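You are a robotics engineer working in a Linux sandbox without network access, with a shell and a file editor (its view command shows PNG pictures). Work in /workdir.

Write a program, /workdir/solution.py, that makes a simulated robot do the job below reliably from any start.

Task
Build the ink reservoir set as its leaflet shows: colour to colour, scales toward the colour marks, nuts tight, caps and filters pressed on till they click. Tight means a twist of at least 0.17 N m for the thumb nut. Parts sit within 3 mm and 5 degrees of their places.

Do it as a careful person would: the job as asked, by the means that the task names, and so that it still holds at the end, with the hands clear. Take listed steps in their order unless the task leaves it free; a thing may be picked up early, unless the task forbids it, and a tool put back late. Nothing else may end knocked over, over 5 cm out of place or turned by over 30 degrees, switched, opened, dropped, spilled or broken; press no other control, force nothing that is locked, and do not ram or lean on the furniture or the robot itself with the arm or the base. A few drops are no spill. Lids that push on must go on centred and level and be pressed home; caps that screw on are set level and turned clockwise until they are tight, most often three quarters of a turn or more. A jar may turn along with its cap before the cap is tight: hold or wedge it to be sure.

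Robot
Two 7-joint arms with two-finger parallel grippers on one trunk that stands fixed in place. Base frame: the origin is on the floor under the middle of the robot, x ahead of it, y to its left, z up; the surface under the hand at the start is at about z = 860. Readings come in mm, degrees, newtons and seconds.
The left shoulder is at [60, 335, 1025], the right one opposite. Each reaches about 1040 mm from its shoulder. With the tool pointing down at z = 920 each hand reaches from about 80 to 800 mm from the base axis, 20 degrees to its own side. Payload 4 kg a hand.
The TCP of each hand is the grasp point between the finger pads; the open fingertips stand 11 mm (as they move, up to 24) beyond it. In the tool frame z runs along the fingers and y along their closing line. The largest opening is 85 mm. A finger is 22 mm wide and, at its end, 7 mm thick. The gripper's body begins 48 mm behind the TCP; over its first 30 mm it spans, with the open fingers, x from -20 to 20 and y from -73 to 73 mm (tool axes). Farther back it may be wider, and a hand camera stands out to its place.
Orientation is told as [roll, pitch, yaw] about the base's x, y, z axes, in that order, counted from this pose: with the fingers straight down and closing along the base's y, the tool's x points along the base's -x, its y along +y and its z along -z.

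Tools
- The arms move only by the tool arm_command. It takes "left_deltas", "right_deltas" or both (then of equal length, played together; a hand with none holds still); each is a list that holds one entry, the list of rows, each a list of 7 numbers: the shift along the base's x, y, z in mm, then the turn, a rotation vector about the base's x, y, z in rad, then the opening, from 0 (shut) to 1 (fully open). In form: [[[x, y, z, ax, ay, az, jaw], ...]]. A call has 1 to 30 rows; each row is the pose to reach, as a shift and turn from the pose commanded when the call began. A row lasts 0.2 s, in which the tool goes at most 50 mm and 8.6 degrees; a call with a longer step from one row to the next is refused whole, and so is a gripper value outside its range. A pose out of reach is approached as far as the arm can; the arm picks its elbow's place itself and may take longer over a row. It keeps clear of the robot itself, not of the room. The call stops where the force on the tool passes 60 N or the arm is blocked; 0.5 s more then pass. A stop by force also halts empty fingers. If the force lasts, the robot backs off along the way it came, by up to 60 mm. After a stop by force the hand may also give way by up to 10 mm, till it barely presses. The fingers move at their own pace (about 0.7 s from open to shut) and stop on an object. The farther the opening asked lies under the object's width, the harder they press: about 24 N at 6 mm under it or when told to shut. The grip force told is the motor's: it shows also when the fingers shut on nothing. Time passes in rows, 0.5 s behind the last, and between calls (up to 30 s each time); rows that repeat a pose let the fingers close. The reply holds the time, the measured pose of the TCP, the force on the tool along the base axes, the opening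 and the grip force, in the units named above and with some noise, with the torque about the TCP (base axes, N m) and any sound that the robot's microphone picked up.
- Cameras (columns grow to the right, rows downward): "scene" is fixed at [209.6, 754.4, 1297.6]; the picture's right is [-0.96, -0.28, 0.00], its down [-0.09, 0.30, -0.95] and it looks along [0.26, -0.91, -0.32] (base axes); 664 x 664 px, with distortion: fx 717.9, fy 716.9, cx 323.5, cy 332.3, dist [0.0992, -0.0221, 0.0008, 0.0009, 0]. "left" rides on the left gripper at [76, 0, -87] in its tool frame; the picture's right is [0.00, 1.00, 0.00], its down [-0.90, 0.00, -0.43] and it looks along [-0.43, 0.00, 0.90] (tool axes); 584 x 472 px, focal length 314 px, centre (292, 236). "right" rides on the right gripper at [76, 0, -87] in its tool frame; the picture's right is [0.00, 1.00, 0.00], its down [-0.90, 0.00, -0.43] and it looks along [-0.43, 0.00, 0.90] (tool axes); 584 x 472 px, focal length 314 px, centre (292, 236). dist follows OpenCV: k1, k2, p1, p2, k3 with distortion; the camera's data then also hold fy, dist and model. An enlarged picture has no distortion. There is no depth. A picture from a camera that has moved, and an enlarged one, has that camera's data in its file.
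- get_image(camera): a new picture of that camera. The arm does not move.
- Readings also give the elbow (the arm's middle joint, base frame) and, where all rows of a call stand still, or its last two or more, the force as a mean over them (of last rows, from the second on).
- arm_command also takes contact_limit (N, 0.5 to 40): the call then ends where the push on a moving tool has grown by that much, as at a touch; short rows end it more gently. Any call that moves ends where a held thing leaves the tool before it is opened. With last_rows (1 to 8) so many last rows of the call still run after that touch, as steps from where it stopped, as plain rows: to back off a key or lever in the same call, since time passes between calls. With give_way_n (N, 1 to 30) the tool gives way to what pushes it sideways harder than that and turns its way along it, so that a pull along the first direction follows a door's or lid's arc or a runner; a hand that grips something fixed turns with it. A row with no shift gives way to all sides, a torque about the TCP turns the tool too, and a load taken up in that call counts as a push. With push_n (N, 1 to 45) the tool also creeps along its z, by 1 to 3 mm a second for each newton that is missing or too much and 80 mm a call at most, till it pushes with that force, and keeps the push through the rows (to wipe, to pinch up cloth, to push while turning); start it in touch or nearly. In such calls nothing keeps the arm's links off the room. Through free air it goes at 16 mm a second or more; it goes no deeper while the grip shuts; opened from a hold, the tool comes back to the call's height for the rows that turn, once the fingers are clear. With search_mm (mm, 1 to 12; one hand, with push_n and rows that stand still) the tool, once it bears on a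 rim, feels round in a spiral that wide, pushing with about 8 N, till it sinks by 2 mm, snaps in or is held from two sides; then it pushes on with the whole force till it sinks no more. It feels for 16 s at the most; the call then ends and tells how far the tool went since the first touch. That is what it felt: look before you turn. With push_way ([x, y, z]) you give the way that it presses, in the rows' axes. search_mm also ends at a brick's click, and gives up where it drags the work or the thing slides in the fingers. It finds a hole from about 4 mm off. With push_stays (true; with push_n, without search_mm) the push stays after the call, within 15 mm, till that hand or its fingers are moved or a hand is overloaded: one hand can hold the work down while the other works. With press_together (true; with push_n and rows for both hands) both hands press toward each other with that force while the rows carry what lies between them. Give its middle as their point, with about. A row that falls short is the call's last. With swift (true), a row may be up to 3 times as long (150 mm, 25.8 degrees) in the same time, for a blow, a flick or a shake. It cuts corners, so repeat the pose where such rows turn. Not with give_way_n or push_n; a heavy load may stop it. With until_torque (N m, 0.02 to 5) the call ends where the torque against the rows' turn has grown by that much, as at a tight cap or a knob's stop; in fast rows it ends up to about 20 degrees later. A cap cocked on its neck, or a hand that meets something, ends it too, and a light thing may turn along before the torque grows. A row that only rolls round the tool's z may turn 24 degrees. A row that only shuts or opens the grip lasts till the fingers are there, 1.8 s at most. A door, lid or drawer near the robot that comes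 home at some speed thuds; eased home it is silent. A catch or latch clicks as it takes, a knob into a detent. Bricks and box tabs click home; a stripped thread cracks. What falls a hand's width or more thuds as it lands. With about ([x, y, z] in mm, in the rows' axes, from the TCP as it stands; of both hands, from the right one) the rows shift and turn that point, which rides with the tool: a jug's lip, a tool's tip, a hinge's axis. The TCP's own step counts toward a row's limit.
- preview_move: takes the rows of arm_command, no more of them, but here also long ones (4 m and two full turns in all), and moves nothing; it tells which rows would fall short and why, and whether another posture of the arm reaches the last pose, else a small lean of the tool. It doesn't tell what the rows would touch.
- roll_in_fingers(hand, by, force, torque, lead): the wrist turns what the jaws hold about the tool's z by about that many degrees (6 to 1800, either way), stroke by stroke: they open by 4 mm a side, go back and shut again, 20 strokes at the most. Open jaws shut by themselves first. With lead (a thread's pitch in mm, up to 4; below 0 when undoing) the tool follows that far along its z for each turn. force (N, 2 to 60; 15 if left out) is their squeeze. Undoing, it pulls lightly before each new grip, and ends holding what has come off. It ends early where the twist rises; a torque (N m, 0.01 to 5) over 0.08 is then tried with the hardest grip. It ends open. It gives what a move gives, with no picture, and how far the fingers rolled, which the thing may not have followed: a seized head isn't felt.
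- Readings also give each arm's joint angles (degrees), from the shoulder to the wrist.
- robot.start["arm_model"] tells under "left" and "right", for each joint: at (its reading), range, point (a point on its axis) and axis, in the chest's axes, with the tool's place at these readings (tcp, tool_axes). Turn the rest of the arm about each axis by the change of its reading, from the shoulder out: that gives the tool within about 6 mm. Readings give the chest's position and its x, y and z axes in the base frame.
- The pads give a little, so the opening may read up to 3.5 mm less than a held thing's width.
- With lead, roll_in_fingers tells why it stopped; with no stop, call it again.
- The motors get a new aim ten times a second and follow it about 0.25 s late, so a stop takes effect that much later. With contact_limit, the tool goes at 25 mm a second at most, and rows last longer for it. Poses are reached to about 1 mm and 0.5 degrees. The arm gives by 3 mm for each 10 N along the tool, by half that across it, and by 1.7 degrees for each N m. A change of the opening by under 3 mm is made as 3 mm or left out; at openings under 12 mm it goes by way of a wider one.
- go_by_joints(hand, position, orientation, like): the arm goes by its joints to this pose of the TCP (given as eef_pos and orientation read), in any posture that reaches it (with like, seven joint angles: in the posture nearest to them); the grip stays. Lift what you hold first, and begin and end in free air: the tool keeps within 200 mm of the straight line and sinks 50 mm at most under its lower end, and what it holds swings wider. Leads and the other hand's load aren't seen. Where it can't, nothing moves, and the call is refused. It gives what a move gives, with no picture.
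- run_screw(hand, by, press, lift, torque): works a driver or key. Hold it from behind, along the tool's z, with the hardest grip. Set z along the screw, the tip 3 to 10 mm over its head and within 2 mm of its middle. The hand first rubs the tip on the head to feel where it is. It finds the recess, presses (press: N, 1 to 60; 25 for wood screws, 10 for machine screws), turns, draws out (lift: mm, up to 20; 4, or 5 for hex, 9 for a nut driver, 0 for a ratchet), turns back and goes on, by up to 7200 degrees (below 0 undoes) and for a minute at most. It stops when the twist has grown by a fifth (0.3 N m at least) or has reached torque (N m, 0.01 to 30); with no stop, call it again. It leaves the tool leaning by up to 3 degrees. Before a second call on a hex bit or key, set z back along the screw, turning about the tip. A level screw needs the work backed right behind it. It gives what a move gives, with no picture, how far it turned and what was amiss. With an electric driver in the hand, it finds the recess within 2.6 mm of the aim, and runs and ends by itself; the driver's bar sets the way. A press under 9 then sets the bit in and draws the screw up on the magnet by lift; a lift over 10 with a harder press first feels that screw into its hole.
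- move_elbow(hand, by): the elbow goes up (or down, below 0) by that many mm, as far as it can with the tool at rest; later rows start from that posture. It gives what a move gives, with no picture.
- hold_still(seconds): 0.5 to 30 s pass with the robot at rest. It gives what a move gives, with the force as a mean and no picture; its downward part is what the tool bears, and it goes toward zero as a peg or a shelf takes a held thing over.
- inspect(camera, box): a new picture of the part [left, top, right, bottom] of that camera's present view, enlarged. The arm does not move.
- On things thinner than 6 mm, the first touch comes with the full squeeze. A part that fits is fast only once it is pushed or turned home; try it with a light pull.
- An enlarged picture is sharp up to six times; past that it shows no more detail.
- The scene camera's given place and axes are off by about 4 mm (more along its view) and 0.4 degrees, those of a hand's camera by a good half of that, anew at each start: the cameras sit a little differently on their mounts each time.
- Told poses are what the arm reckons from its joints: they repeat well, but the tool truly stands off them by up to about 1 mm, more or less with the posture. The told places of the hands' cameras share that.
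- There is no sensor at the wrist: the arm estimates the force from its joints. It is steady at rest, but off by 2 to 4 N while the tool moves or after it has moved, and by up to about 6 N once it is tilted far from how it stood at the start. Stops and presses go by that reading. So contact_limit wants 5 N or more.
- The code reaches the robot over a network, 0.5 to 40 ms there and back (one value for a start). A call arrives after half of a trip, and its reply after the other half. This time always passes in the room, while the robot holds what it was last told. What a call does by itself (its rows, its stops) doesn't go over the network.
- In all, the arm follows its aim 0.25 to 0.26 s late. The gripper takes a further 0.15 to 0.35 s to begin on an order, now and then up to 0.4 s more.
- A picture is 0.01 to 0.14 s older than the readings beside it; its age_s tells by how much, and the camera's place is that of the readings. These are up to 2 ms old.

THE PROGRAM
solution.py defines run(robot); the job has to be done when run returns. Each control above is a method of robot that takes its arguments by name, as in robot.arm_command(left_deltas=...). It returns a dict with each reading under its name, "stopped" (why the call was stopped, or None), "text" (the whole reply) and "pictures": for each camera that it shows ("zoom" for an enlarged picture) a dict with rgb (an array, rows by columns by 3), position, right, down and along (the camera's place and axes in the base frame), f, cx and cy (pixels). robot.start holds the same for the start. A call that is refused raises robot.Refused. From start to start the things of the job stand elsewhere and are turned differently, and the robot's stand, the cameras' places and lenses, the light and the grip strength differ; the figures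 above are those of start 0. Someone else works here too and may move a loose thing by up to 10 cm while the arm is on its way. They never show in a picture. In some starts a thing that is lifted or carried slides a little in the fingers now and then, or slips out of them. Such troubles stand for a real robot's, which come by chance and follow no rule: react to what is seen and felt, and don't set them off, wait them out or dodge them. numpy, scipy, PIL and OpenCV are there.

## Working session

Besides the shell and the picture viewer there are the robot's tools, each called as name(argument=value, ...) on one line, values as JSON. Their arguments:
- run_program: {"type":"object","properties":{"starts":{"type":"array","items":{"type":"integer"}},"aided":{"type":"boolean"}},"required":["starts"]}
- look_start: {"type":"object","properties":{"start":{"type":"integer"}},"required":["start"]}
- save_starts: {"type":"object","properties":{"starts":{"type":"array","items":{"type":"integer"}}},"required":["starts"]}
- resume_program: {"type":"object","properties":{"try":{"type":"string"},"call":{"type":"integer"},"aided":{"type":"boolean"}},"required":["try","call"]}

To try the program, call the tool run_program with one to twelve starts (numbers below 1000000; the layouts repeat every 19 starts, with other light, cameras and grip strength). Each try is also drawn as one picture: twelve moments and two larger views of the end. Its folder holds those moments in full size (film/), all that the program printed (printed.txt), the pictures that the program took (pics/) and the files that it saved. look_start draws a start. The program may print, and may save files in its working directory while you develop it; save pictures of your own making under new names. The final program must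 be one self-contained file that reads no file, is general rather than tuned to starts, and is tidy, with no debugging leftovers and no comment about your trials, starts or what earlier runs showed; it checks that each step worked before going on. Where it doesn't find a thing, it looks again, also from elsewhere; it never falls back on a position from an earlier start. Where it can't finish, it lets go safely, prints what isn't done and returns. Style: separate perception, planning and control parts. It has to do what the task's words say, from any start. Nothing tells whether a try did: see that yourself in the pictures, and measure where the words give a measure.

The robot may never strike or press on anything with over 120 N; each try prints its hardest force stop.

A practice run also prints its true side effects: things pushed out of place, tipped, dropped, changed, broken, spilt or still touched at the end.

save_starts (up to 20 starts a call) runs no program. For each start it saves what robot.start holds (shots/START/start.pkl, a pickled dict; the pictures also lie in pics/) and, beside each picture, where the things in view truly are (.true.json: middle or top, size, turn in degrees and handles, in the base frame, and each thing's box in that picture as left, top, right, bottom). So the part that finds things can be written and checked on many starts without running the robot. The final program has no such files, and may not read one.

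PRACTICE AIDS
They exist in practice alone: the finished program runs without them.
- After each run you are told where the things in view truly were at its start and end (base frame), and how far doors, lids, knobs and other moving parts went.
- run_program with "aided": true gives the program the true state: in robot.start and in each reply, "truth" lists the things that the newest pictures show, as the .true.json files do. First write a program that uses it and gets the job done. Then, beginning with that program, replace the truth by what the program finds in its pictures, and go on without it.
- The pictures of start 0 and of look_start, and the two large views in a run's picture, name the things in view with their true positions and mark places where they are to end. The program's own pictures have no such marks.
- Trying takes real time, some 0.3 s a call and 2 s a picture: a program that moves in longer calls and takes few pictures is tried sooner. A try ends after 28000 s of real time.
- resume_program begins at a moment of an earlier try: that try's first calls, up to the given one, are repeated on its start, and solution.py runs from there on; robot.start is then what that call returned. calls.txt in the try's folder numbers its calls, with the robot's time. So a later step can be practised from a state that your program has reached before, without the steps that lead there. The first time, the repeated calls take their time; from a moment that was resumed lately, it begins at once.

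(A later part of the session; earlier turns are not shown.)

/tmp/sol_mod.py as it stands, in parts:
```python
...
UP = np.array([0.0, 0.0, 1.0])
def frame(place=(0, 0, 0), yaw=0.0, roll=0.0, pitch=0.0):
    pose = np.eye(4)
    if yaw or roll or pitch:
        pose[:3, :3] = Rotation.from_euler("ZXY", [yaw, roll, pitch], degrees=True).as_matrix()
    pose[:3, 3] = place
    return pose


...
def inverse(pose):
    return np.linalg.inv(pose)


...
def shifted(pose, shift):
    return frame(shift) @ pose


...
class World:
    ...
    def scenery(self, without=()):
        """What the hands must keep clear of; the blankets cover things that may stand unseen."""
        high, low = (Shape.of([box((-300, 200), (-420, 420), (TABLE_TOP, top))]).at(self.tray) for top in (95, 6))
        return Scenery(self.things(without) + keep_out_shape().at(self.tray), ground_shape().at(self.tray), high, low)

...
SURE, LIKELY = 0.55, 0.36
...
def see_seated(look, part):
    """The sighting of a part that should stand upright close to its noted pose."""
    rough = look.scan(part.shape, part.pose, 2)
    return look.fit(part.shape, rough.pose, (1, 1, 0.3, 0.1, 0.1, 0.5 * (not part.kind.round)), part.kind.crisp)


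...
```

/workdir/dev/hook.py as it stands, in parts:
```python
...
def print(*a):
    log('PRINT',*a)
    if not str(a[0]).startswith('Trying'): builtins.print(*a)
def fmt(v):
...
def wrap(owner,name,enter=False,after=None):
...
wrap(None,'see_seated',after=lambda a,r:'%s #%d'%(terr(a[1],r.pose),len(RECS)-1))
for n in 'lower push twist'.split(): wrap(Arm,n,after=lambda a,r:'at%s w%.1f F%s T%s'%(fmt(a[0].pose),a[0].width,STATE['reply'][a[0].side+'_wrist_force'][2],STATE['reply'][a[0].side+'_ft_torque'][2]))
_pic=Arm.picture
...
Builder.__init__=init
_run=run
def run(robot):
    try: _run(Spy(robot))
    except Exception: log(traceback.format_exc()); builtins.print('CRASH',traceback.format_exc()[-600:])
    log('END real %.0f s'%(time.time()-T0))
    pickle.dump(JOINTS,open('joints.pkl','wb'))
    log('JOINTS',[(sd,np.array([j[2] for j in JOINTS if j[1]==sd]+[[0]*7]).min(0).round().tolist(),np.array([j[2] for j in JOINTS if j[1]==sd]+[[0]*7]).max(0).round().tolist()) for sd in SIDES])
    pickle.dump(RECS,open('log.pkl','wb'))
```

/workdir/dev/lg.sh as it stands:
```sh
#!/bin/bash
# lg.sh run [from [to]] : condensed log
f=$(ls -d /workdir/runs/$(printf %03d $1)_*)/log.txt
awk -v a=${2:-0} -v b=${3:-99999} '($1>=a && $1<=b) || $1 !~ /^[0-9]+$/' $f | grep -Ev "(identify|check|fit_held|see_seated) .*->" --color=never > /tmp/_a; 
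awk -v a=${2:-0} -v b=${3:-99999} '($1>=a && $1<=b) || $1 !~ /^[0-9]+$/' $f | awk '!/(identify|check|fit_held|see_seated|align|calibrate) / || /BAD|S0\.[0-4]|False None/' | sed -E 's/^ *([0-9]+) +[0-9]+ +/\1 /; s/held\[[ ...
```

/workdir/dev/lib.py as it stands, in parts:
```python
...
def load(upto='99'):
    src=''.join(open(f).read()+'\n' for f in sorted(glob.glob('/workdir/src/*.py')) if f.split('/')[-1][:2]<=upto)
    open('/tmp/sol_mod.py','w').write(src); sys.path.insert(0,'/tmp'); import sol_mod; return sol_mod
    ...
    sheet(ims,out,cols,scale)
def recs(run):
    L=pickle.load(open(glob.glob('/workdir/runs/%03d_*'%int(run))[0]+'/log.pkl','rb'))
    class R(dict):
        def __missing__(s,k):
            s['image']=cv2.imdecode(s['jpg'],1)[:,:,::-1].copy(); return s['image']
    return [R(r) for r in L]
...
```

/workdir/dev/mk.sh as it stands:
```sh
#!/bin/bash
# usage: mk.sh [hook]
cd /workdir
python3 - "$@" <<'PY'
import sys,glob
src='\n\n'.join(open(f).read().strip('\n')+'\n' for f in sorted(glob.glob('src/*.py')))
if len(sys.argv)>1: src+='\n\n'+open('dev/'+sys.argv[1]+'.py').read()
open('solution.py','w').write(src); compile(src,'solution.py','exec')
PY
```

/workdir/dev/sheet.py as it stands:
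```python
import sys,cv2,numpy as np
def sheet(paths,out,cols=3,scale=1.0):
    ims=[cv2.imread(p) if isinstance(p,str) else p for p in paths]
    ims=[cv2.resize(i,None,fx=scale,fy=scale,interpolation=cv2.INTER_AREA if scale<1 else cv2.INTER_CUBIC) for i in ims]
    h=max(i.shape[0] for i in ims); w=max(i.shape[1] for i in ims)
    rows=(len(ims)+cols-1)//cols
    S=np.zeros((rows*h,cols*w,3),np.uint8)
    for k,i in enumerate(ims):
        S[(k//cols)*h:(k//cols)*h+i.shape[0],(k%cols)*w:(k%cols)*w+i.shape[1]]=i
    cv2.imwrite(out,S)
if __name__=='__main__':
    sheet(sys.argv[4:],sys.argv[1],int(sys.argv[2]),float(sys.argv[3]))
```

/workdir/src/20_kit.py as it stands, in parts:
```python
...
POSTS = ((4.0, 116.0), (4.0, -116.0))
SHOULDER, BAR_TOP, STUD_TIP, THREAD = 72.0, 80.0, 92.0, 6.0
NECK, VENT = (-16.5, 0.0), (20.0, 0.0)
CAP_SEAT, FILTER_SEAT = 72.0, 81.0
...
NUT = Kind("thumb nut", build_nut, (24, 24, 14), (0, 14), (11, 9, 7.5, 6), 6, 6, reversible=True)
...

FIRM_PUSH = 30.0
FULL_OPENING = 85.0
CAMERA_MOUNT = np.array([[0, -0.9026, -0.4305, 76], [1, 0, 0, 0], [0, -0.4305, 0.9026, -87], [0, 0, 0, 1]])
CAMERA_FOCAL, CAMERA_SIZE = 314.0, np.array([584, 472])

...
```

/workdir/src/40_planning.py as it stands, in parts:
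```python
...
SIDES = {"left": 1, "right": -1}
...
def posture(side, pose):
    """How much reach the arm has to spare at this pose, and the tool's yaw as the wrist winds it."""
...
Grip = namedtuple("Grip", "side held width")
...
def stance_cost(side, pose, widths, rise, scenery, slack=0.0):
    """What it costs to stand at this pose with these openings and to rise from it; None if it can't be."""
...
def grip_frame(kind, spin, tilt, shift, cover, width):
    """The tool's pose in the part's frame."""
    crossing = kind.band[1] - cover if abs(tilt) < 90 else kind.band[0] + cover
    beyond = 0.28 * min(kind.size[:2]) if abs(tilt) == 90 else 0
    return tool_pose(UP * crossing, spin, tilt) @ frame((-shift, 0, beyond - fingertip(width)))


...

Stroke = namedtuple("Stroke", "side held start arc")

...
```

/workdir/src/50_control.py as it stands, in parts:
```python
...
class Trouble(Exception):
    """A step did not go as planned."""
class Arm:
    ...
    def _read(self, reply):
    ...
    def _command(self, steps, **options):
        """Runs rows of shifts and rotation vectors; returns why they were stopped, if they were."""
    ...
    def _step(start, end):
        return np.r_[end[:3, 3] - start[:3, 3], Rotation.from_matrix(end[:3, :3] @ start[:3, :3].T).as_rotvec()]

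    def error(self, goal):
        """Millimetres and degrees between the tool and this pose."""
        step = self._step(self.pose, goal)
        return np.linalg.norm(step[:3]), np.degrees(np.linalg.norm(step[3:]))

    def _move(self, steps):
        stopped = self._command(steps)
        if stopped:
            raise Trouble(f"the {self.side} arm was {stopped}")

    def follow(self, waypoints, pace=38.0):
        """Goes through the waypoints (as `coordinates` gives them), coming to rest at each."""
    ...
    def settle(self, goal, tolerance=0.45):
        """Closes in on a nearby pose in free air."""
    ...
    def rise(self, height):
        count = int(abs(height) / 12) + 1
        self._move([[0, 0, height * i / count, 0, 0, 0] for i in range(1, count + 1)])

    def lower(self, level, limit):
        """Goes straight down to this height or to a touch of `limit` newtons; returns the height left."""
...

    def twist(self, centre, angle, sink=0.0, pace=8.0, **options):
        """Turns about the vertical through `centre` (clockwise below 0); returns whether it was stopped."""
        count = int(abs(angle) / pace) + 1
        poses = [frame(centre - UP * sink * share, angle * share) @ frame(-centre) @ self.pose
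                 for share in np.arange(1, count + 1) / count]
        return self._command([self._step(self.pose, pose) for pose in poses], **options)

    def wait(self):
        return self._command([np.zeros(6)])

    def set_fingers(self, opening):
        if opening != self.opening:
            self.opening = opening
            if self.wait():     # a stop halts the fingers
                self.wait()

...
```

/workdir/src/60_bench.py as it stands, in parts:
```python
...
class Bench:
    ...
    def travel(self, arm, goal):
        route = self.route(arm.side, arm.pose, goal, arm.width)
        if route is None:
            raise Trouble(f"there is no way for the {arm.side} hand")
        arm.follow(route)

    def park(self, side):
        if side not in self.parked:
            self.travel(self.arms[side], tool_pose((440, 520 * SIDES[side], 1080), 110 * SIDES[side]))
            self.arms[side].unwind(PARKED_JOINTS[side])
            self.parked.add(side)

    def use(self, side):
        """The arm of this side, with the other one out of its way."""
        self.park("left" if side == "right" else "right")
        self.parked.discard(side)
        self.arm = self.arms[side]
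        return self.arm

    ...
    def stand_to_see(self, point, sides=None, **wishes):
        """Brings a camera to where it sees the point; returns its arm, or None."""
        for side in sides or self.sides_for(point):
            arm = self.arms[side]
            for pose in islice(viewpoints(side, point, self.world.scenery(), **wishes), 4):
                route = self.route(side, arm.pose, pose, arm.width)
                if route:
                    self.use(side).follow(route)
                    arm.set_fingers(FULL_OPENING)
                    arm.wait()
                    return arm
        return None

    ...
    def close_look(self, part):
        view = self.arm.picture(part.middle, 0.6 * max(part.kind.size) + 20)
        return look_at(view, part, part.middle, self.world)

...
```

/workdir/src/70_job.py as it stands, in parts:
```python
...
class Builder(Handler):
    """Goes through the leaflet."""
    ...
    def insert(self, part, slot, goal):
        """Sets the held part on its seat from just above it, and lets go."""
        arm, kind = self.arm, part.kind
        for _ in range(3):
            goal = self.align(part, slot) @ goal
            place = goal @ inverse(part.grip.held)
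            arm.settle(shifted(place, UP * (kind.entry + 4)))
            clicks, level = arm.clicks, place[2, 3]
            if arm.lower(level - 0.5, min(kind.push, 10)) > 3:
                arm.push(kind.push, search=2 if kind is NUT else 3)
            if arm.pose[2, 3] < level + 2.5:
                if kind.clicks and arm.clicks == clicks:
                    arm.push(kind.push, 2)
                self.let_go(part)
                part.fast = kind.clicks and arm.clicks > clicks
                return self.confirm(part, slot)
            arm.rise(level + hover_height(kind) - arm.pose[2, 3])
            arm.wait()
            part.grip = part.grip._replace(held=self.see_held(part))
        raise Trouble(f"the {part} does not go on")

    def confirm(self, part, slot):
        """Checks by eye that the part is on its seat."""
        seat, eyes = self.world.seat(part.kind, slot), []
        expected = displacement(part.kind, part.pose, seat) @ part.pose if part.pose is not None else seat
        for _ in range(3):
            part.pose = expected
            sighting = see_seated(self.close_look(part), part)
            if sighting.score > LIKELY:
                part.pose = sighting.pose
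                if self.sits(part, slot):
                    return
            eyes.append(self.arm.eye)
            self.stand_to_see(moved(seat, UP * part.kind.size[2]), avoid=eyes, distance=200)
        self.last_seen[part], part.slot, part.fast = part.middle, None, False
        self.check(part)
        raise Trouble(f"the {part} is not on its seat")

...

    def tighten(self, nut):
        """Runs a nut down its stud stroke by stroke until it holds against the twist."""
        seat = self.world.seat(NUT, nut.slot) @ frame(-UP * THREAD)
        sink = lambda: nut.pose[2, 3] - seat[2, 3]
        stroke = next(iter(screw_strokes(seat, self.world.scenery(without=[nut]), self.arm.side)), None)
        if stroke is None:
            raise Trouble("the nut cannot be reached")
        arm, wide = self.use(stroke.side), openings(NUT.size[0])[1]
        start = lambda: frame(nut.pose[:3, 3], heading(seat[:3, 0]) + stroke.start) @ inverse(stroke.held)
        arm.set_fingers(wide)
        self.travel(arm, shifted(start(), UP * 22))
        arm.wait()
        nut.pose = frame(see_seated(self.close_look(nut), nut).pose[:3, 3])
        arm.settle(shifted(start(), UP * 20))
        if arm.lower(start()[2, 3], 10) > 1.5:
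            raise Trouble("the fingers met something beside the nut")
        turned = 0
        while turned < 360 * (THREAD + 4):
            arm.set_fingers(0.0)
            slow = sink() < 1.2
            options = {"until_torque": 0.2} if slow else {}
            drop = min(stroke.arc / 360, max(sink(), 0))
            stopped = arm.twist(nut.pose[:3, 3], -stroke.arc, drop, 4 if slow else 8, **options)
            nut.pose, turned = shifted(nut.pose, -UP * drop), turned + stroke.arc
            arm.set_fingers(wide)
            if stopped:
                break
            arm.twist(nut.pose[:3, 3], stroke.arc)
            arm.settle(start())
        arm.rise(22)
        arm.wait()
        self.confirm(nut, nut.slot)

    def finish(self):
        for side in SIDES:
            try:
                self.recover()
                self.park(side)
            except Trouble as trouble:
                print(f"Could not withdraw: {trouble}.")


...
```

```bash
cd /workdir; python3 - <<'EOF'
import re
def sub(f,a,b,cnt=1):
    s=open(f).read(); assert a in s,(f,a); open(f,'w').write(s.replace(a,b,cnt))
s=open('src/70_job.py').read()
i=s.index('    def tighten(self, nut):'); j=s.index('    def finish(self):')
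s=s[:i]+'''    def tighten(self, nut):
        """Runs a nut down its stud stroke by stroke, and on until it holds against the hardest grip."""
        home = self.world.seat(NUT, nut.slot) @ frame(-UP * THREAD)
        strokes = screw_strokes(home, self.world.scenery(without=[nut]), self.arm.side)
        if not strokes:
            raise Trouble("a nut cannot be reached")
        stroke = strokes[0]
        self.surround(nut, stroke)
        needed = 360 * (max(nut.pose[2, 3] - home[2, 3], 0) / PITCH + 1.2)
        for turned in np.arange(0, needed + 720, stroke.arc):
            resisted = self.turn(nut, stroke, home[2, 3], testing=turned >= needed - stroke.arc)
            if resisted:
                break
            self.arm.twist(nut.pose[:3, 3], stroke.arc)
        self.arm.rise(22)
        self.arm.wait()
        self.confirm(nut, nut.slot, THREAD)
        if not resisted:
            raise Trouble("a nut does not come tight")

    def surround(self, nut, stroke):
        """Brings the open fingers down round a nut that sits on its stud."""
        arm = self.use(stroke.side)
        arm.set_fingers(STROKE_OPENING)
        self.travel(arm, shifted(stroke.start(nut), UP * 22))
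        arm.wait()
        self.confirm(nut, nut.slot, self.world.seat(NUT, nut.slot)[2, 3] - nut.pose[2, 3], stay=True)
        arm.settle(shifted(stroke.start(nut), UP * 20))
        if arm.lower(stroke.start(nut)[2, 3], 10) > 1.5:
            raise Trouble("the fingers met something beside a nut")

    def turn(self, nut, stroke, floor, testing):
        """One stroke on the nut, ending with open fingers; if `testing`, tells whether it felt tight."""
        arm, centre = self.arm, nut.pose[:3, 3]
        sink = np.clip(centre[2] - floor, 0, PITCH * stroke.arc / 360)
        arm.settle(stroke.start(nut))
        try:
            arm.set_fingers(0.0)
            if abs(arm.width - NUT.size[0]) > 2.5:
                raise Trouble("the fingers did not get a nut right")
            left = arm.twist(centre, -stroke.arc, sink, TIGHT_TWIST if testing else None)
            if left:
                arm.twist(centre, left)
        finally:
            arm.set_fingers(STROKE_OPENING)
        nut.pose = shifted(nut.pose, -UP * sink)
        return bool(left)

'''+s[j:]
s=s.replace('''        self.confirm(nut, nut.slot, self.world.seat(NUT, nut.slot)[2, 3] - nut.pose[2, 3], stay=True)
''','''        sighting = see_seated(self.close_look(nut), nut)
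        if sighting.score > LIKELY:
            nut.pose = frame([*sighting.pose[:2, 3], nut.pose[2, 3]])
''')
s=s.replace('''    def confirm(self, part, slot):
        """Checks by eye that the part is on its seat."""
        seat, eyes = self.world.seat(part.kind, slot), []
''','''    def confirm(self, part, slot, sunk=0.0):
        """Checks by eye that the part is on its seat, or `sunk` millimetres down its thread."""
        seat, eyes = self.world.seat(part.kind, slot) @ frame(-UP * sunk), []
''')
s=s.replace('''            if arm.pose[2, 3] < level + 2.5:
                if kind.clicks''','''            if arm.pose[2, 3] < level + 2.5 or arm.clicks > clicks:
                if kind.clicks''')
open('src/70_job.py','w').write(s)

sub('src/50_control.py','''    def twist(self, centre, angle, sink=0.0, pace=8.0, **options):
        """Turns about the vertical through `centre` (clockwise below 0); returns whether it was stopped."""
        count = int(abs(angle) / pace) + 1
        poses = [frame(centre - UP * sink * share, angle * share) @ frame(-centre) @ self.pose
                 for share in np.arange(1, count + 1) / count]
        return self._command([self._step(self.pose, pose) for pose in poses], **options)
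''','''    def twist(self, centre, angle, sink=0.0, torque=None):
        """Turns about the vertical through `centre` (clockwise below 0); returns the angle left if `torque` stops it."""
        count = int(abs(angle) / 8) + 1
        poses = [frame(centre - UP * sink * share, angle * share) @ frame(-centre) @ self.pose
                 for share in np.arange(1, count + 1) / count]
        steps = [self._step(self.pose, pose) for pose in poses]
        if torque is None:
            self._move(steps)
        elif self._command(steps, until_torque=torque):
            return np.sign(angle) * self.error(poses[-1])[1]
        return 0.0
''')
sub('src/20_kit.py','''SHOULDER, BAR_TOP, STUD_TIP, THREAD = 72.0, 80.0, 92.0, 6.0
''','''SHOULDER, BAR_TOP, STUD_TIP = 72.0, 80.0, 92.0
THREAD, PITCH = 6.0, 1.0
''')
sub('src/20_kit.py','''FIRM_PUSH = 30.0
''','''FIRM_PUSH = 30.0
TIGHT_TWIST = 0.22
STROKE_OPENING = 38
''')
s=open('src/40_planning.py').read()
i=s.index('Stroke = namedtuple')
s=s[:i]+'''class Stroke(namedtuple("Stroke", "side held spin arc")):
    """A way to turn a nut: the grip, the turn that it starts at and the arc that it covers."""

    def start(self, nut):
        return frame(nut.pose[:3, 3], self.spin) @ inverse(self.held)


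def screw_strokes(home, scenery, preferred_side):
    """The strokes for a nut that ends at this pose, best first."""
    width, options = NUT.size[0], []
    for side, (tilt, cost) in product(SIDES, {0: 0, 10: 2, -10: 2.5, 18: 4, -18: 4.5, 25: 7}.items()):
        held = inverse(grip_frame(NUT, 0, tilt, 0, 11 - 11 * np.tan(np.radians(abs(tilt))), width))
        run = []
        for spin in range(-345, 360, 15):
            pose = frame(home[:3, 3], spin) @ inverse(held)
            arm = posture(side, pose)
            fits = (abs(arm.yaw - spin) < 90 and arm.spare > 10
                    and stance_cost(side, pose, (width, STROKE_OPENING), THREAD + 16, scenery) is not None)
            run = (run + [(spin, arm.spare)])[-12:] if fits else []
            if len(run) > 3:
                arc = run[-1][0] - run[0][0]
                cramped = 0.05 * max(40 - min(spare for _, spare in run), 0)
                options.append((cost + 300 / arc + cramped + 0.3 * (side != preferred_side), Stroke(side, held, spin, arc)))
    return [stroke for _, stroke in sorted(options, key=lambda option: option[0])]
'''
open('src/40_planning.py','w').write(s)
sub('src/60_bench.py','''                if route:
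                    self.use(side).follow(route)
                    arm.set_fingers(FULL_OPENING)
                    arm.wait()
                    return arm
''','''                if route is None:
                    continue
                try:
                    self.use(side).follow(route)
                except Trouble as trouble:
                    print(f"Looking from elsewhere: {trouble}.")
                    continue
                arm.set_fingers(FULL_OPENING)
                arm.wait()
                return arm
''')
# dev: snapshots for resuming
sub('dev/hook.py','''_run=run
''','''SNAPS={}
_recover=Builder.recover
def recover(self):
    W=self.world
    SNAPS[NOW[1]]=pickle.dumps(dict(carrier=W.carrier,tray=W.tray,bays=W.bays,parts=[(p.pose,p.grip and tuple(p.grip),p.slot,p.fast) for p in W.parts],
        arms={s:(a.opening,a.mount,a.bias,a.gains) for s,a in self.arms.items()},side=self.arm.side,parked=self.parked))
    _recover(self)
Builder.recover=recover
def restore(self):
    d=pickle.loads(RESUME); W=self.world=World(d['carrier']); W.tray=d['tray']; W.bays=d['bays']
    for p,(pose,grip,slot,fast) in zip(W.parts,d['parts']): p.pose,p.grip,p.slot,p.fast=pose,grip and Grip(*grip),slot,fast
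    for s,a in self.arms.items(): a.opening,a.mount,a.bias,a.gains=d['arms'][s]; a._read(a.robot.start)
    self.arm=self.arms[d['side']]; self.parked=d['parked']
if 'RESUME' in globals(): Builder.get_to_know=restore
_run=run
''')
sub('dev/hook.py','''    pickle.dump(RECS,open('log.pkl','wb'))''','''    pickle.dump(RECS,open('log.pkl','wb')); pickle.dump(SNAPS,open('snaps.pkl','wb'))''')
sub('dev/mk.sh','''if len(sys.argv)>1:''','''if len(sys.argv)>3:
    import pickle; src+='\\nRESUME=%r\\n'%pickle.load(open(glob.glob('runs/%03d_*'%int(sys.argv[2]))[0]+'/snaps.pkl','rb'))[int(sys.argv[3])]
if len(sys.argv)>1:''')
sub('dev/hook.py',"""for n in 'lower push twist'.split()""","""wrap(Builder,'turn',after=lambda a,r:'%s arc%d at%s'%(a[2].side,a[2].arc,fmt(a[0].arm.pose)))
for n in 'lower push'.split()""")
EOF
dev/mk.sh hook; nproc; free -g | head -2; df -h /workdir | tail -1
```

```text
2
               total        used        free      shared  buff/cache   available
Mem:               3           0           3           0           0           3
/dev/vda        252G  2.3G   79G   3% /
```

run_program(starts=[0,1,2,3], aided=true)

```text
start 0: the program ran to its end; ended at 2829 s after 2047 calls; force stops 0; side effects: none; picture: runs/024_start0/film.png
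truly, at the start (base frame, mm): port seal middle [402.0, 18.0, 865.0], turned -92.0 degrees; black reservoir middle [633.0, 133.0, 910.0], turned 165.0 degrees; port seal middle [411.0, -75.0, 868.0], turned -106.0 degrees; blue reservoir middle [459.0, 139.0, 910.0], turned 26.0 degrees; port seal middle [532.0, -47.0, 871.0], turned -104.0 degrees; pink reservoir middle [616.0, 215.0, 910.0], turned -88.0 degrees; port seal middle [505.0, -266.0, 871.0], turned -104.0 degrees; yellow reservoir middle [536.0, 199.0, 910.0], turned 31.0 degrees; strap bar middle [461.0, -50.0, 878.0], turned -90.0 degrees; thumb nut middle [690.0, -313.0, 867.0], turned -104.0 degrees; thumb nut middle [688.0, -263.0, 867.0], turned -62.0 degrees; black filler cap middle [637.0, -291.0, 873.0], turned 162.0 degrees; blue filler cap middle [508.0, -181.0, 873.0], turned -35.0 degrees; pink filler cap middle [572.0, -299.0, 873.0], turned 170.0 degrees; yellow filler cap middle [442.0, -320.0, 873.0], turned -103.0 degrees; black vent filter middle [411.0, -182.0, 870.0], turned -23.0 degrees
truly, at the end (base frame, mm): black reservoir middle [605.0, 26.0, 915.0], turned -90.0 degrees; blue reservoir middle [604.0, -24.0, 915.0], turned -90.0 degrees; pink reservoir middle [604.0, -74.0, 915.0], turned -91.0 degrees; yellow reservoir middle [604.0, -124.0, 915.0], turned -90.0 degrees; strap bar middle [609.0, -50.0, 947.0], turned -90.0 degrees; thumb nut middle [608.0, -166.0, 958.0], turned 156.0 degrees; thumb nut middle [608.0, 66.0, 958.0], turned -68.0 degrees; black filler cap middle [588.0, 26.0, 950.0], turned 162.0 degrees; blue filler cap middle [588.0, -24.0, 950.0], turned -19.0 degrees; pink filler cap middle [588.0, -74.0, 950.0], turned -161.0 degrees; yellow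 filler cap middle [587.0, -124.0, 950.0], turned -105.0 degrees; black vent filter middle [411.0, -182.0, 870.0], turned -23.0 degrees; blue vent filter middle [624.0, -24.0, 962.0], turned -63.0 degrees; pink vent filter middle [624.0, -75.0, 962.0], turned -139.0 degrees; yellow vent filter middle [624.0, -124.0, 962.0], turned -50.0 degrees; folded teal t-shirt middle [561.0, -494.0, 891.0], turned -89.0 degrees
Giving up: a vent filter will not go to its place.
Not done: 1 x vent filter.

start 1: the program ran to its end; ended at 1578 s after 1049 calls; force stops 0; side effects: none; picture: runs/024_start1/film.png
truly, at the start (base frame, mm): port seal middle [561.0, 124.0, 871.0], turned 76.0 degrees; black reservoir middle [616.0, 135.0, 910.0], turned -96.0 degrees; port seal middle [501.0, 92.0, 871.0], turned 162.0 degrees; blue reservoir middle [463.0, 156.0, 910.0], turned -15.0 degrees; port seal middle [408.0, -126.0, 865.0], turned 13.0 degrees; pink reservoir middle [616.0, 215.0, 910.0], turned -88.0 degrees; port seal middle [620.0, -237.0, 871.0], turned 29.0 degrees; yellow reservoir middle [535.0, 224.0, 910.0], turned 83.0 degrees; strap bar middle [461.0, -50.0, 878.0], turned -90.0 degrees; thumb nut middle [585.0, -296.0, 873.0], turned 31.0 degrees; thumb nut middle [689.0, -176.0, 867.0], turned -7.0 degrees; black filler cap middle [494.0, -274.0, 873.0], turned 129.0 degrees; blue filler cap middle [522.0, -187.0, 873.0], turned 139.0 degrees; pink filler cap middle [690.0, -103.0, 867.0], turned -67.0 degrees; yellow filler cap middle [635.0, -334.0, 873.0], turned -73.0 degrees; black vent filter middle [432.0, -290.0, 876.0], turned 16.0 degrees
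truly, at the end (base frame, mm): black reservoir middle [605.0, 25.0, 915.0], turned -90.0 degrees; blue reservoir middle [605.0, -25.0, 915.0], turned -90.0 degrees; pink reservoir middle [605.0, -75.0, 915.0], turned -90.0 degrees; yellow reservoir middle [605.0, -125.0, 915.0], turned -90.0 degrees; strap bar middle [609.0, -51.0, 947.0], turned 90.0 degrees; thumb nut middle [608.0, -166.0, 958.0], turned 143.0 degrees; thumb nut middle [608.0, 66.0, 958.0], turned -33.0 degrees; black filler cap middle [588.0, 25.0, 950.0], turned 128.0 degrees; blue filler cap middle [588.0, -25.0, 950.0], turned 154.0 degrees; pink filler cap middle [588.0, -75.0, 950.0], turned -65.0 degrees; yellow filler cap middle [588.0, -125.0, 950.0], turned -162.0 degrees; black vent filter middle [625.0, 25.0, 962.0], turned 45.0 degrees; blue vent filter middle [625.0, -25.0, 962.0], turned 47.0 degrees; pink vent filter middle [625.0, -75.0, 962.0], turned 53.0 degrees; yellow vent filter middle [625.0, -125.0, 962.0], turned -100.0 degrees; folded teal t-shirt middle [561.0, -495.0, 891.0], turned -89.0 degrees

start 2: the program ran to its end; ended at 3337 s after 2515 calls; force stops 0; side effects: none; picture: runs/024_start2/film.png
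truly, at the start (base frame, mm): port seal middle [572.0, -237.0, 871.0], turned 176.0 degrees; black reservoir middle [666.0, 85.0, 910.0], turned -96.0 degrees; port seal middle [586.0, -141.0, 871.0], turned 21.0 degrees; blue reservoir middle [556.0, 85.0, 910.0], turned -92.0 degrees; port seal middle [457.0, 38.0, 865.0], turned 70.0 degrees; pink reservoir middle [638.0, 170.0, 910.0], turned 151.0 degrees; port seal middle [562.0, 19.0, 871.0], turned -19.0 degrees; yellow reservoir middle [529.0, 154.0, 910.0], turned -129.0 degrees; strap bar middle [511.0, -100.0, 878.0], turned -90.0 degrees; thumb nut middle [627.0, -347.0, 873.0], turned -90.0 degrees; thumb nut middle [577.0, -386.0, 873.0], turned -90.0 degrees; black filler cap middle [521.0, -382.0, 873.0], turned 92.0 degrees; blue filler cap middle [699.0, -344.0, 873.0], turned 39.0 degrees; pink filler cap middle [590.0, -295.0, 873.0], turned -151.0 degrees; yellow filler cap middle [446.0, -364.0, 867.0], turned 36.0 degrees; black vent filter middle [459.0, -63.0, 870.0], turned -122.0 degrees
truly, at the end (base frame, mm): black reservoir middle [655.0, -26.0, 915.0], turned -90.0 degrees; blue reservoir middle [655.0, -75.0, 915.0], turned -90.0 degrees; pink reservoir middle [655.0, -125.0, 915.0], turned -90.0 degrees; yellow reservoir middle [655.0, -175.0, 915.0], turned -90.0 degrees; strap bar middle [659.0, -101.0, 947.0], turned -90.0 degrees; thumb nut middle [658.0, -216.0, 958.0], turned -174.0 degrees; thumb nut middle [659.0, 16.0, 958.0], turned 171.0 degrees; black filler cap middle [639.0, -26.0, 950.0], turned 57.0 degrees; blue filler cap middle [639.0, -75.0, 950.0], turned 39.0 degrees; pink filler cap middle [639.0, -125.0, 950.0], turned -180.0 degrees; yellow filler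 cap middle [639.0, -175.0, 950.0], turned 37.0 degrees; black vent filter middle [459.0, -63.0, 870.0], turned -122.0 degrees; blue vent filter middle [675.0, -75.0, 962.0], turned -78.0 degrees; folded teal t-shirt middle [611.0, -545.0, 891.0], turned -89.0 degrees; folded teal t-shirt middle [621.0, -541.0, 870.0], turned -91.0 degrees; teal t-shirt middle [608.0, 330.0, 882.0], its own corners (two of the hem, then the upper outer ends) [[557.0, 307.0, 863.0], [612.0, 336.0, 862.0], [640.0, 268.0, 861.0], [564.0, 445.0, 861.0]], the middle of its top edge [653.0, 365.0, 862.0], 22% lying open
Giving up: a vent filter will not go to its place.
Not done: 1 x vent filter.

start 3: the program ran to its end; ended at 1154 s after 509 calls; force stops 0; side effects: none; picture: runs/024_start3/film.png
truly, at the start (base frame, mm): port seal middle [691.0, 212.0, 865.0], turned -170.0 degrees; black reservoir middle [626.0, 131.0, 910.0], turned -75.0 degrees; port seal middle [506.0, 146.0, 871.0], turned -28.0 degrees; blue reservoir middle [516.0, 90.0, 910.0], turned 99.0 degrees; port seal middle [439.0, 202.0, 871.0], turned 7.0 degrees; pink reservoir middle [616.0, 215.0, 910.0], turned -88.0 degrees; port seal middle [559.0, 212.0, 871.0], turned 17.0 degrees; yellow reservoir middle [506.0, 215.0, 910.0], turned -84.0 degrees; strap bar middle [461.0, -50.0, 878.0], turned -90.0 degrees; thumb nut middle [533.0, -172.0, 873.0], turned -76.0 degrees; thumb nut middle [401.0, -238.0, 867.0], turned -109.0 degrees; black filler cap middle [703.0, -22.0, 867.0], turned 94.0 degrees; blue filler cap middle [654.0, -218.0, 873.0], turned -62.0 degrees; pink filler cap middle [450.0, -215.0, 873.0], turned 87.0 degrees; yellow filler cap middle [600.0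, -290.0, 873.0], turned 57.0 degrees; black vent filter middle [495.0, -11.0, 876.0], turned 27.0 degrees
truly, at the end (base frame, mm): black reservoir middle [626.0, 131.0, 910.0], turned -75.0 degrees; blue reservoir middle [516.0, 90.0, 910.0], turned 99.0 degrees; port seal middle [604.0, 26.0, 876.0], turned 96.0 degrees; pink reservoir middle [616.0, 215.0, 910.0], turned -88.0 degrees; port seal middle [559.0, 212.0, 871.0], turned 17.0 degrees; yellow reservoir middle [506.0, 215.0, 910.0], turned -84.0 degrees; strap bar middle [461.0, -50.0, 878.0], turned -90.0 degrees; thumb nut middle [533.0, -172.0, 873.0], turned -76.0 degrees; thumb nut middle [401.0, -238.0, 867.0], turned -109.0 degrees; blue filler cap middle [654.0, -218.0, 873.0], turned -62.0 degrees; pink filler cap middle [450.0, -215.0, 873.0], turned 87.0 degrees; yellow filler cap middle [600.0, -290.0, 873.0], turned 57.0 degrees; black vent filter middle [495.0, -11.0, 876.0], turned 27.0 degrees; blue vent filter middle [646.0, -332.0, 876.0], turned -108.0 degrees; pink vent filter middle [445.0, -295.0, 876.0], turned 109.0 degrees; yellow vent filter middle [480.0, -295.0, 876.0], turned 164.0 degrees
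Giving up: a port seal will not go to its place.
Not done: 1 x port seal.
Not done: 4 x reservoir.
Not done: 1 x strap bar.
Not done: 2 x thumb nut.
Not done: 4 x filler cap.
Not done: 4 x vent filter.
```

```bash
cd /workdir; for r in 24 25 26 27; do tail -2 runs/0${r}_*/log.txt | cut -c1-250; done
```

```text
tail: option used in invalid context -- 2
tail: cannot open 'runs/025_*/log.txt' for reading: No such file or directory
tail: cannot open 'runs/026_*/log.txt' for reading: No such file or directory
tail: cannot open 'runs/027_*/log.txt' for reading: No such file or directory
```

```bash
cd /workdir; python3 - <<'EOF'
def sub(f,a,b,cnt=1):
    s=open(f).read(); assert a in s,(f,a); open(f,'w').write(s.replace(a,b,cnt))
sub('dev/lib.py',"""glob.glob('/workdir/runs/%03d_*'%int(run))[0]+'/log.pkl'""","""rundir(run)+'/log.pkl'""")
sub('dev/lib.py',"def recs(run):","def rundir(run):\n    a=str(run).split('.')+['0']; return '/workdir/runs/%03d_start%s'%(int(a[0]),a[1])\ndef recs(run):")
sub('dev/lg.sh','''f=$(ls -d /workdir/runs/$(printf %03d $1)_*)/log.txt''','''f=/workdir/runs/$(printf %03d ${1%.*})_start${1#*.}/log.txt''')
sub('dev/mk.sh',"""glob.glob('runs/%03d_*'%int(sys.argv[2]))[0]+'/snaps.pkl'""","""'runs/%03d_start%s/snaps.pkl'%(int(sys.argv[2].split('.')[0]),sys.argv[2].split('.')[1])""")
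EOF
cat > dev/sum.sh <<'EOF'
#!/bin/bash
# sum.sh RUN : per-start digest
for d in /workdir/runs/$(printf %03d $1)_start*; do echo "== ${d##*/} $(grep -h ' END ' $d/log.txt | tr -s ' ') adv=$(grep -c '> advance' $d/log.txt) surv=$(grep -c '> survey' $d/log.txt) aside=$(grep -c '> set_aside' $d/log.txt) press=$(grep -c '> press' $d/log.txt)"; grep -h -E "PRINT|STOP|TXT" $d/log.txt | grep -v "heard: snap$" | grep -v "twist\|torque" | sed -E 's/^ *[0-9]+ +[0-9]+ +//' | cut -c1-110 | sort | uniq -c | sort -rn | head -${2:-6}; done
EOF
chmod +x dev/sum.sh; dev/sum.sh 24; cat dev/v.py
```

```text
== 024_start0 2047 2829 END real 2741 s adv=46 surv=28 aside=0 press=0
      1 TXT heard: thud
      1 STOP stopped in row 1 (left hand): the held thing left the tool
      1 PRINT Trying again: the thumb nut is not on its seat.
      1 PRINT Not done: 1 x vent filter.
      1 PRINT Giving up: a vent filter will not go to its place.
== 024_start1 1049 1578 END real 1570 s adv=21 surv=3 aside=1 press=0
      1 STOP stopped in row 5 (left hand): it sank and bears again, or is held from two sides
      1 STOP stopped in row 1 (left hand): the held thing left the tool
      1 PRINT Trying again: the fingers did not get the port seal right.
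== 024_start2 2515 3337 END real 3235 s adv=48 surv=25 aside=3 press=0
      1 TXT heard: thud
      1 STOP stopped in row 9 (right hand): the held thing left the tool
      1 STOP stopped in row 8 (right hand): the held thing left the tool
      1 STOP stopped in row 4 (right hand): the held thing left the tool
      1 PRINT Trying again: the right arm was stopped in row 9 (right hand): the held thing left the tool; the command
      1 PRINT Trying again: the right arm was stopped in row 4 (right hand): the held thing left the tool; the command
== 024_start3  509 1154 END real 1158 s adv=30 surv=26 aside=24 press=0
      2 STOP stopped in row 1 (left hand): the held thing left the tool
      1 PRINT Not done: 4 x vent filter.
      1 PRINT Not done: 4 x reservoir.
      1 PRINT Not done: 4 x filler cap.
      1 PRINT Not done: 2 x thumb nut.
      1 PRINT Not done: 1 x strap bar.
# v.py run cols scale [o] idx...   (o: overlay the world model)
import sys; sys.path.insert(0,'/workdir/dev')
from lib import *
L=recs(sys.argv[1]); a=sys.argv[4:]; over='o' in a; ims=[]
if over: S=load('40')
for i in [int(x) for x in a if x!='o']:
    r=L[i]; im=r['image'][:,:,::-1].copy()
    if over:
        W=recworld(S,r); v=recview(S,r); sh=W.things()
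        for p in W.parts:
            if p.grip: sh=sh+p.shape.at(r['tool']@p.grip.held)
        draw(S,v,sh,im=im,spacing=2.)
    cv2.putText(im,str(i),(5,40),0,1.3,(0,255,255),3); ims.append(im)
sheet(ims,'/tmp/a.png',int(sys.argv[2]),float(sys.argv[3]))
```

```bash
cd /workdir; dev/lg.sh 24.0 430 | grep -v "turn \|snap$" | head -90 | cut -c1-150
```

```text
435 see_seated thumb nut -> S0.12 [605.2,65.2,956.8]^0 err[59.2,4.2,90.8] tilt0 BAD #168 
438 see_seated thumb nut -> S0.04 [608,65,956.8]^0 err[62,4,90.8] tilt0 BAD #169 
441 check thumb nut -> False None n0  #170 
441 PRINT Trying again: the thumb nut is not on its seat.
441 > advance thumb nut [0,1]
441 plan thumb nut -> T6.2 right 10 pick[687,-262,889,-15,-10,0] place[607,67,986,0,-10,0]  (5.7s)
455 lower 889.8 10 -> -0.6 at[684.9,-261.2,889.2]^13.1 w31.6 F1.4 T-0.12 
468 lower 985.5 6 -> 2.3 at[605.3,67.2,987.8]^11.8 w23.6 F3.3 T-0.06 
472 > tighten thumb nut
481 lower 984.1 10 -> 0.2 at[606.4,68.2,984.3]^0 w38.4 F-1 T0.03 
589 STOP stopped in row 3 (left hand): the torque grew by the amount asked
594 > advance thumb nut [1]
594 > survey [thumb nut] [607.8,66.9,963.8]
616 plan thumb nut -> T2.5 right 0 pick[541,61,893,-180,3,0] place[609,-163,984,-315,0,0]  
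627 lower 893.6 10 -> 0.1 at[540.8,61,893.7]^2.9 w31.9 F1 T-0.08 
640 lower 984.3 6 -> 1.9 at[612.4,-160,986.2]^8.2 w23.6 F4.1 T-0.21 
644 > tighten thumb nut
653 lower 984.1 10 -> -0.1 at[606.8,-164.7,984]^0.3 w38.1 F0.3 T-0.15 
761 STOP stopped in row 5 (right hand): the torque grew by the amount asked
766 > advance filler cap
766 plan black filler cap -> T4.4 right 0 pick[634,-290,894,-180,0,0] place[585,26,970,-180,0,0]  (3.8s)
775 lower 893.9 10 -> -0.6 at[633.2,-289.7,893.3]^0.1 w30.4 F1 T0 
785 fit_held black filler cap -> S0.37 [3,-0.3,27.8]^4.6 err[-1,1.6,-1] tilt0 w20.8 #204 
789 lower 970 10 -> 2.1 at[586.2,27,972.1]^4.5 w20.8 F3.2 T-0.18 
790 push 17 2 -> None at[586.1,26.5,969.8]^4.1 w20.8 F16.3 T-0.23 (4.4s)
794 > advance filler cap [blue,pink,yellow]
794 plan blue filler cap -> T4.5 right 0 pick[505,-180,894,-15,0,0] place[585,-23,970,0,0,0]  (6.0s)
805 lower 893.9 10 -> -0.3 at[504.8,-179.6,893.6]^0.1 w29.1 F0.6 T-0.17 
813 fit_held blue filler cap -> S0.44 [-3.1,-0.5,27.8]^5 err[0.5,0.5,-1.4] tilt1 w20.8 #211 
818 lower 969.5 10 -> 1.7 at[581.9,-23.4,971.2]^5 w20.8 F3.4 T-0.15 
819 push 17 2 -> None at[582.2,-23.5,968.4]^5.6 w20.8 F16.2 T-0.1 (3.3s)
823 > advance filler cap [pink,yellow]
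823 plan pink filler cap -> T4.4 right 10 pick[573,-299,894,-30,10,0] place[589,-74,971,0,10,0]  (3.4s)
834 lower 894 10 -> -0.1 at[572.5,-298.5,893.9]^9.7 w29.1 F0.3 T-0.11 
842 fit_held pink filler cap -> S0.47 [-3.7,-0.2,27.7]^9.3 err[-0.4,0.8,-0.5] tilt0 w20.8 #218 
847 lower 970.1 10 -> 1.4 at[587.6,-73.4,971.5]^9.3 w20.8 F3 T-0.15 
848 push 17 2 -> None at[587.8,-73.2,968.4]^8.9 w20.8 F16.4 T-0.15 (3.4s)
852 > advance filler cap [yellow]
852 plan yellow filler cap -> T4.1 right 0 pick[441,-319,894,-180,0,0] place[587,-124,970,-180,0,0]  
864 lower 893.9 10 -> -0.7 at[440.9,-319,893.2]^0 w29.1 F0.4 T-0.06 
872 fit_held yellow filler cap -> S0.45 [-0.4,-0.3,27.8]^4.5 err[-1.8,1.2,-1.2] tilt0 w20.8 #225 
877 lower 969.8 10 -> 1.3 at[588.7,-123.2,971.1]^4.3 w20.8 F3.2 T-0.04 
878 push 17 2 -> None at[588.7,-123.1,967.7]^4 w20.8 F16.6 T-0.07 (3.7s)
882 > advance vent filter
882 plan black vent filter -> T2.8 right 10 pick[406,-181,896,-180,11,-1] place[619,28,986,-195,10,0]  
888 check black vent filter -> False None n0  #228 (4.1s)
891 > advance vent filter
891 plan blue vent filter -> T4.9 right 0 pick[687,-156,895,0,0,0] place[624,-24,987,0,0,0]  
903 lower 895.4 10 -> -0.1 at[686.8,-157,895.3]^0.2 w26.7 F1.2 T-0.13 
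916 lower 986.4 10 -> 2.2 at[623.6,-23.5,988.6]^2 w17.7 F5 T-0.08 
917 push 17 2 -> None at[624,-23.5,987.4]^2.4 w17.7 F17.1 T-0.17 (3.1s)
921 > advance vent filter [black,pink,yellow]
921 plan pink vent filter -> T0.3 right 10 pick[516,-105,898,-165,10,0] place[619,-75,984,-165,10,0]  
930 lower 898 10 -> -0.4 at[514.7,-104.8,897.6]^9.7 w26.4 F1.9 T-0.04 
943 lower 983.1 10 -> 1.6 at[619.8,-75.1,984.7]^9.6 w17.7 F3.7 T-0.09 
944 push 17 2 -> None at[620.7,-74.6,983.4]^10.3 w17.7 F16.9 T-0.09 
948 > advance vent filter [black,yellow]
948 plan yellow vent filter -> T0.3 right 10 pick[622,-239,898,-60,10,0] place[625,-127,983,-60,10,0]  
956 lower 898 10 -> -0.4 at[621.2,-239.1,897.6]^9.9 w26.4 F1.2 T-0.02 
967 lower 983.1 10 -> 1.8 at[625.4,-125.6,984.9]^8.7 w17.7 F4.6 T-0.04 
968 push 17 2 -> None at[625.5,-125.8,983.5]^8.6 w17.7 F16.8 T-0.08 (3.5s)
972 > advance vent filter [black]
972 > survey [black vent filter] [410.4,-181,871.2]
982 plan black vent filter -> T4.1 right 18 pick[404,-181,894,-180,18,0] place[617,31,986,-210,18,0]  (3.0s)
988 check black vent filter -> False None n0  #261 
992 > advance vent filter [black]
992 > survey [black vent filter] [411,-181.5,869.8]
1006 plan black vent filter -> T4.1 right 18 pick[403,-181,894,-180,18,0] place[617,31,986,-210,18,0]  
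1012 check black vent filter -> False None n0  #275 
1016 > advance vent filter [black]
1016 > survey [black vent filter] [410.9,-181.4,869.8]
1026 plan black vent filter -> T4 right 18 pick[403,-181,894,-180,18,0] place[617,31,986,-210,18,0]  
1032 check black vent filter -> False None n0  #285 
1037 > advance vent filter [black]
1037 > survey [black vent filter] [410.9,-181.4,869.8]
1048 plan black vent filter -> T4 right 18 pick[403,-181,894,-180,18,0] place[617,31,986,-210,18,0]  
1054 check black vent filter -> False None n0  #297 
1059 > advance vent filter [black]
1059 > survey [black vent filter] [410.7,-181.2,869.8]
1071 plan black vent filter -> T4.1 right 18 pick[403,-181,894,-180,18,0] place[617,31,986,-210,18,0]  (3.3s)
1077 check black vent filter -> False None n0  #310 
1082 > advance vent filter [black]
1082 > survey [black vent filter] [410.9,-181.4,869.8]
1092 plan black vent filter -> T4 right 18 pick[403,-181,894,-180,18,0] place[617,31,986,-210,18,0]  
1098 check black vent filter -> False None n0  #321 
1102 > advance vent filter [black]
1102 > survey [black vent filter] [410.8,-181.2,869.8]
1121 plan black vent filter -> T4 right 18 pick[403,-181,894,-180,18,0] place[617,31,986,-210,18,0]  
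1126 check black vent filter -> False None n0  #337 
1131 > advance vent filter [black]
```

View /workdir/runs/024_start1/film.png

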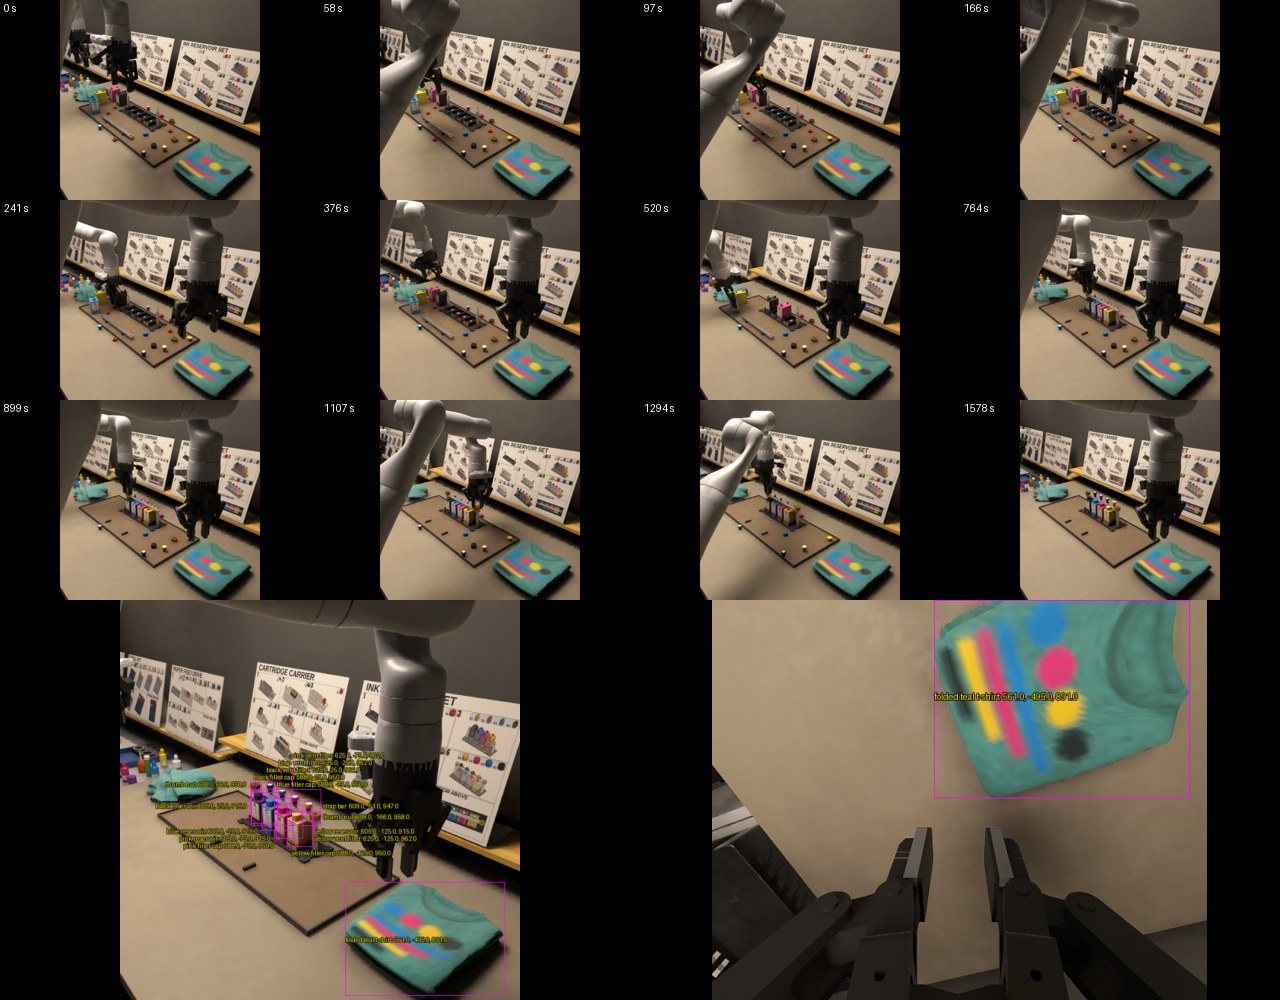

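```bash
cd /workdir; awk '$1>=398 && $1<=436' runs/024_start0/log.txt | sed -E 's/ +/ /g' | cut -c1-170; python3 dev/v.py 24.0 4 0.55 o 163 164 165 166 167 228 261 260
```

```text
 399 559 check thumb nut -> True [690.8, -314.3, 860.2]^7.8 n1 err[0.2, -0.5, 0.2] tilt0 #156 (3.4s)
 401 559 check black filler cap -> True [636.6, -290.1, 866.1]^0.0 n3 err[-0.4, 0.9, -0.1] tilt0 #158 
 402 559 identify [684.0, -264.4, 874.8] -> None thumb nut [688.2, -261.8, 859.8]^0.0 err[0.2, 1.2, -0.1] tilt0 #159 
 406 568 lower 889.0 10 -> 0.5 at[688.1, -311.0, 889.5]^16.5 w33.2 F-1.1 T-0.04 
 410 572 fit_held thumb nut -> S0.44 [5.8, -0.4, 29.0]^13.4 err[-0.1, 0.6, 0.6] tilt0 w24.8 #160 
 412 575 fit_held thumb nut -> S0.48 [6.1, -0.2, 29.0]^14.6 err[0.4, -0.1, 0.3] tilt7 w24.8 #161 
 414 576 fit_held thumb nut -> S0.53 [-3.7, 0.4, 40.8]^8.7 err[12.0, 0.4, -8.9] tilt4 BAD w24.8 #162 
 416 578 fit_held thumb nut -> S0.53 [-4.1, 0.3, 40.8]^8.3 err[11.8, 0.8, -8.5] tilt4 BAD w24.8 #163 
 418 579 fit_held thumb nut -> S0.53 [-3.2, -0.2, 40.8]^8.7 err[10.1, 0.3, -9.4] tilt8 BAD w24.8 #164 
 420 580 fit_held thumb nut -> S0.53 [-3.7, 0.2, 40.8]^8.7 err[11.1, 0.7, -9.8] tilt8 BAD w24.8 #165 
 421 580 align thumb nut 0 -> [-0.0, 0.8, -0.0]^0.0 
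 425 584 lower 996.0 6 -> -0.2 at[598.0, 67.9, 995.8]^8.2 w24.8 F0.1 T-0.11 
 426 586 TXT heard: thud
 429 587 see_seated thumb nut -> S0.03 [608.7, 64.6, 956.8]^0.0 err[62.6, 3.6, 90.8] tilt0 BAD #167 
 435 599 see_seated thumb nut -> S0.12 [605.2, 65.2, 956.8]^0.0 err[59.2, 4.2, 90.8] tilt0 BAD #168 
```

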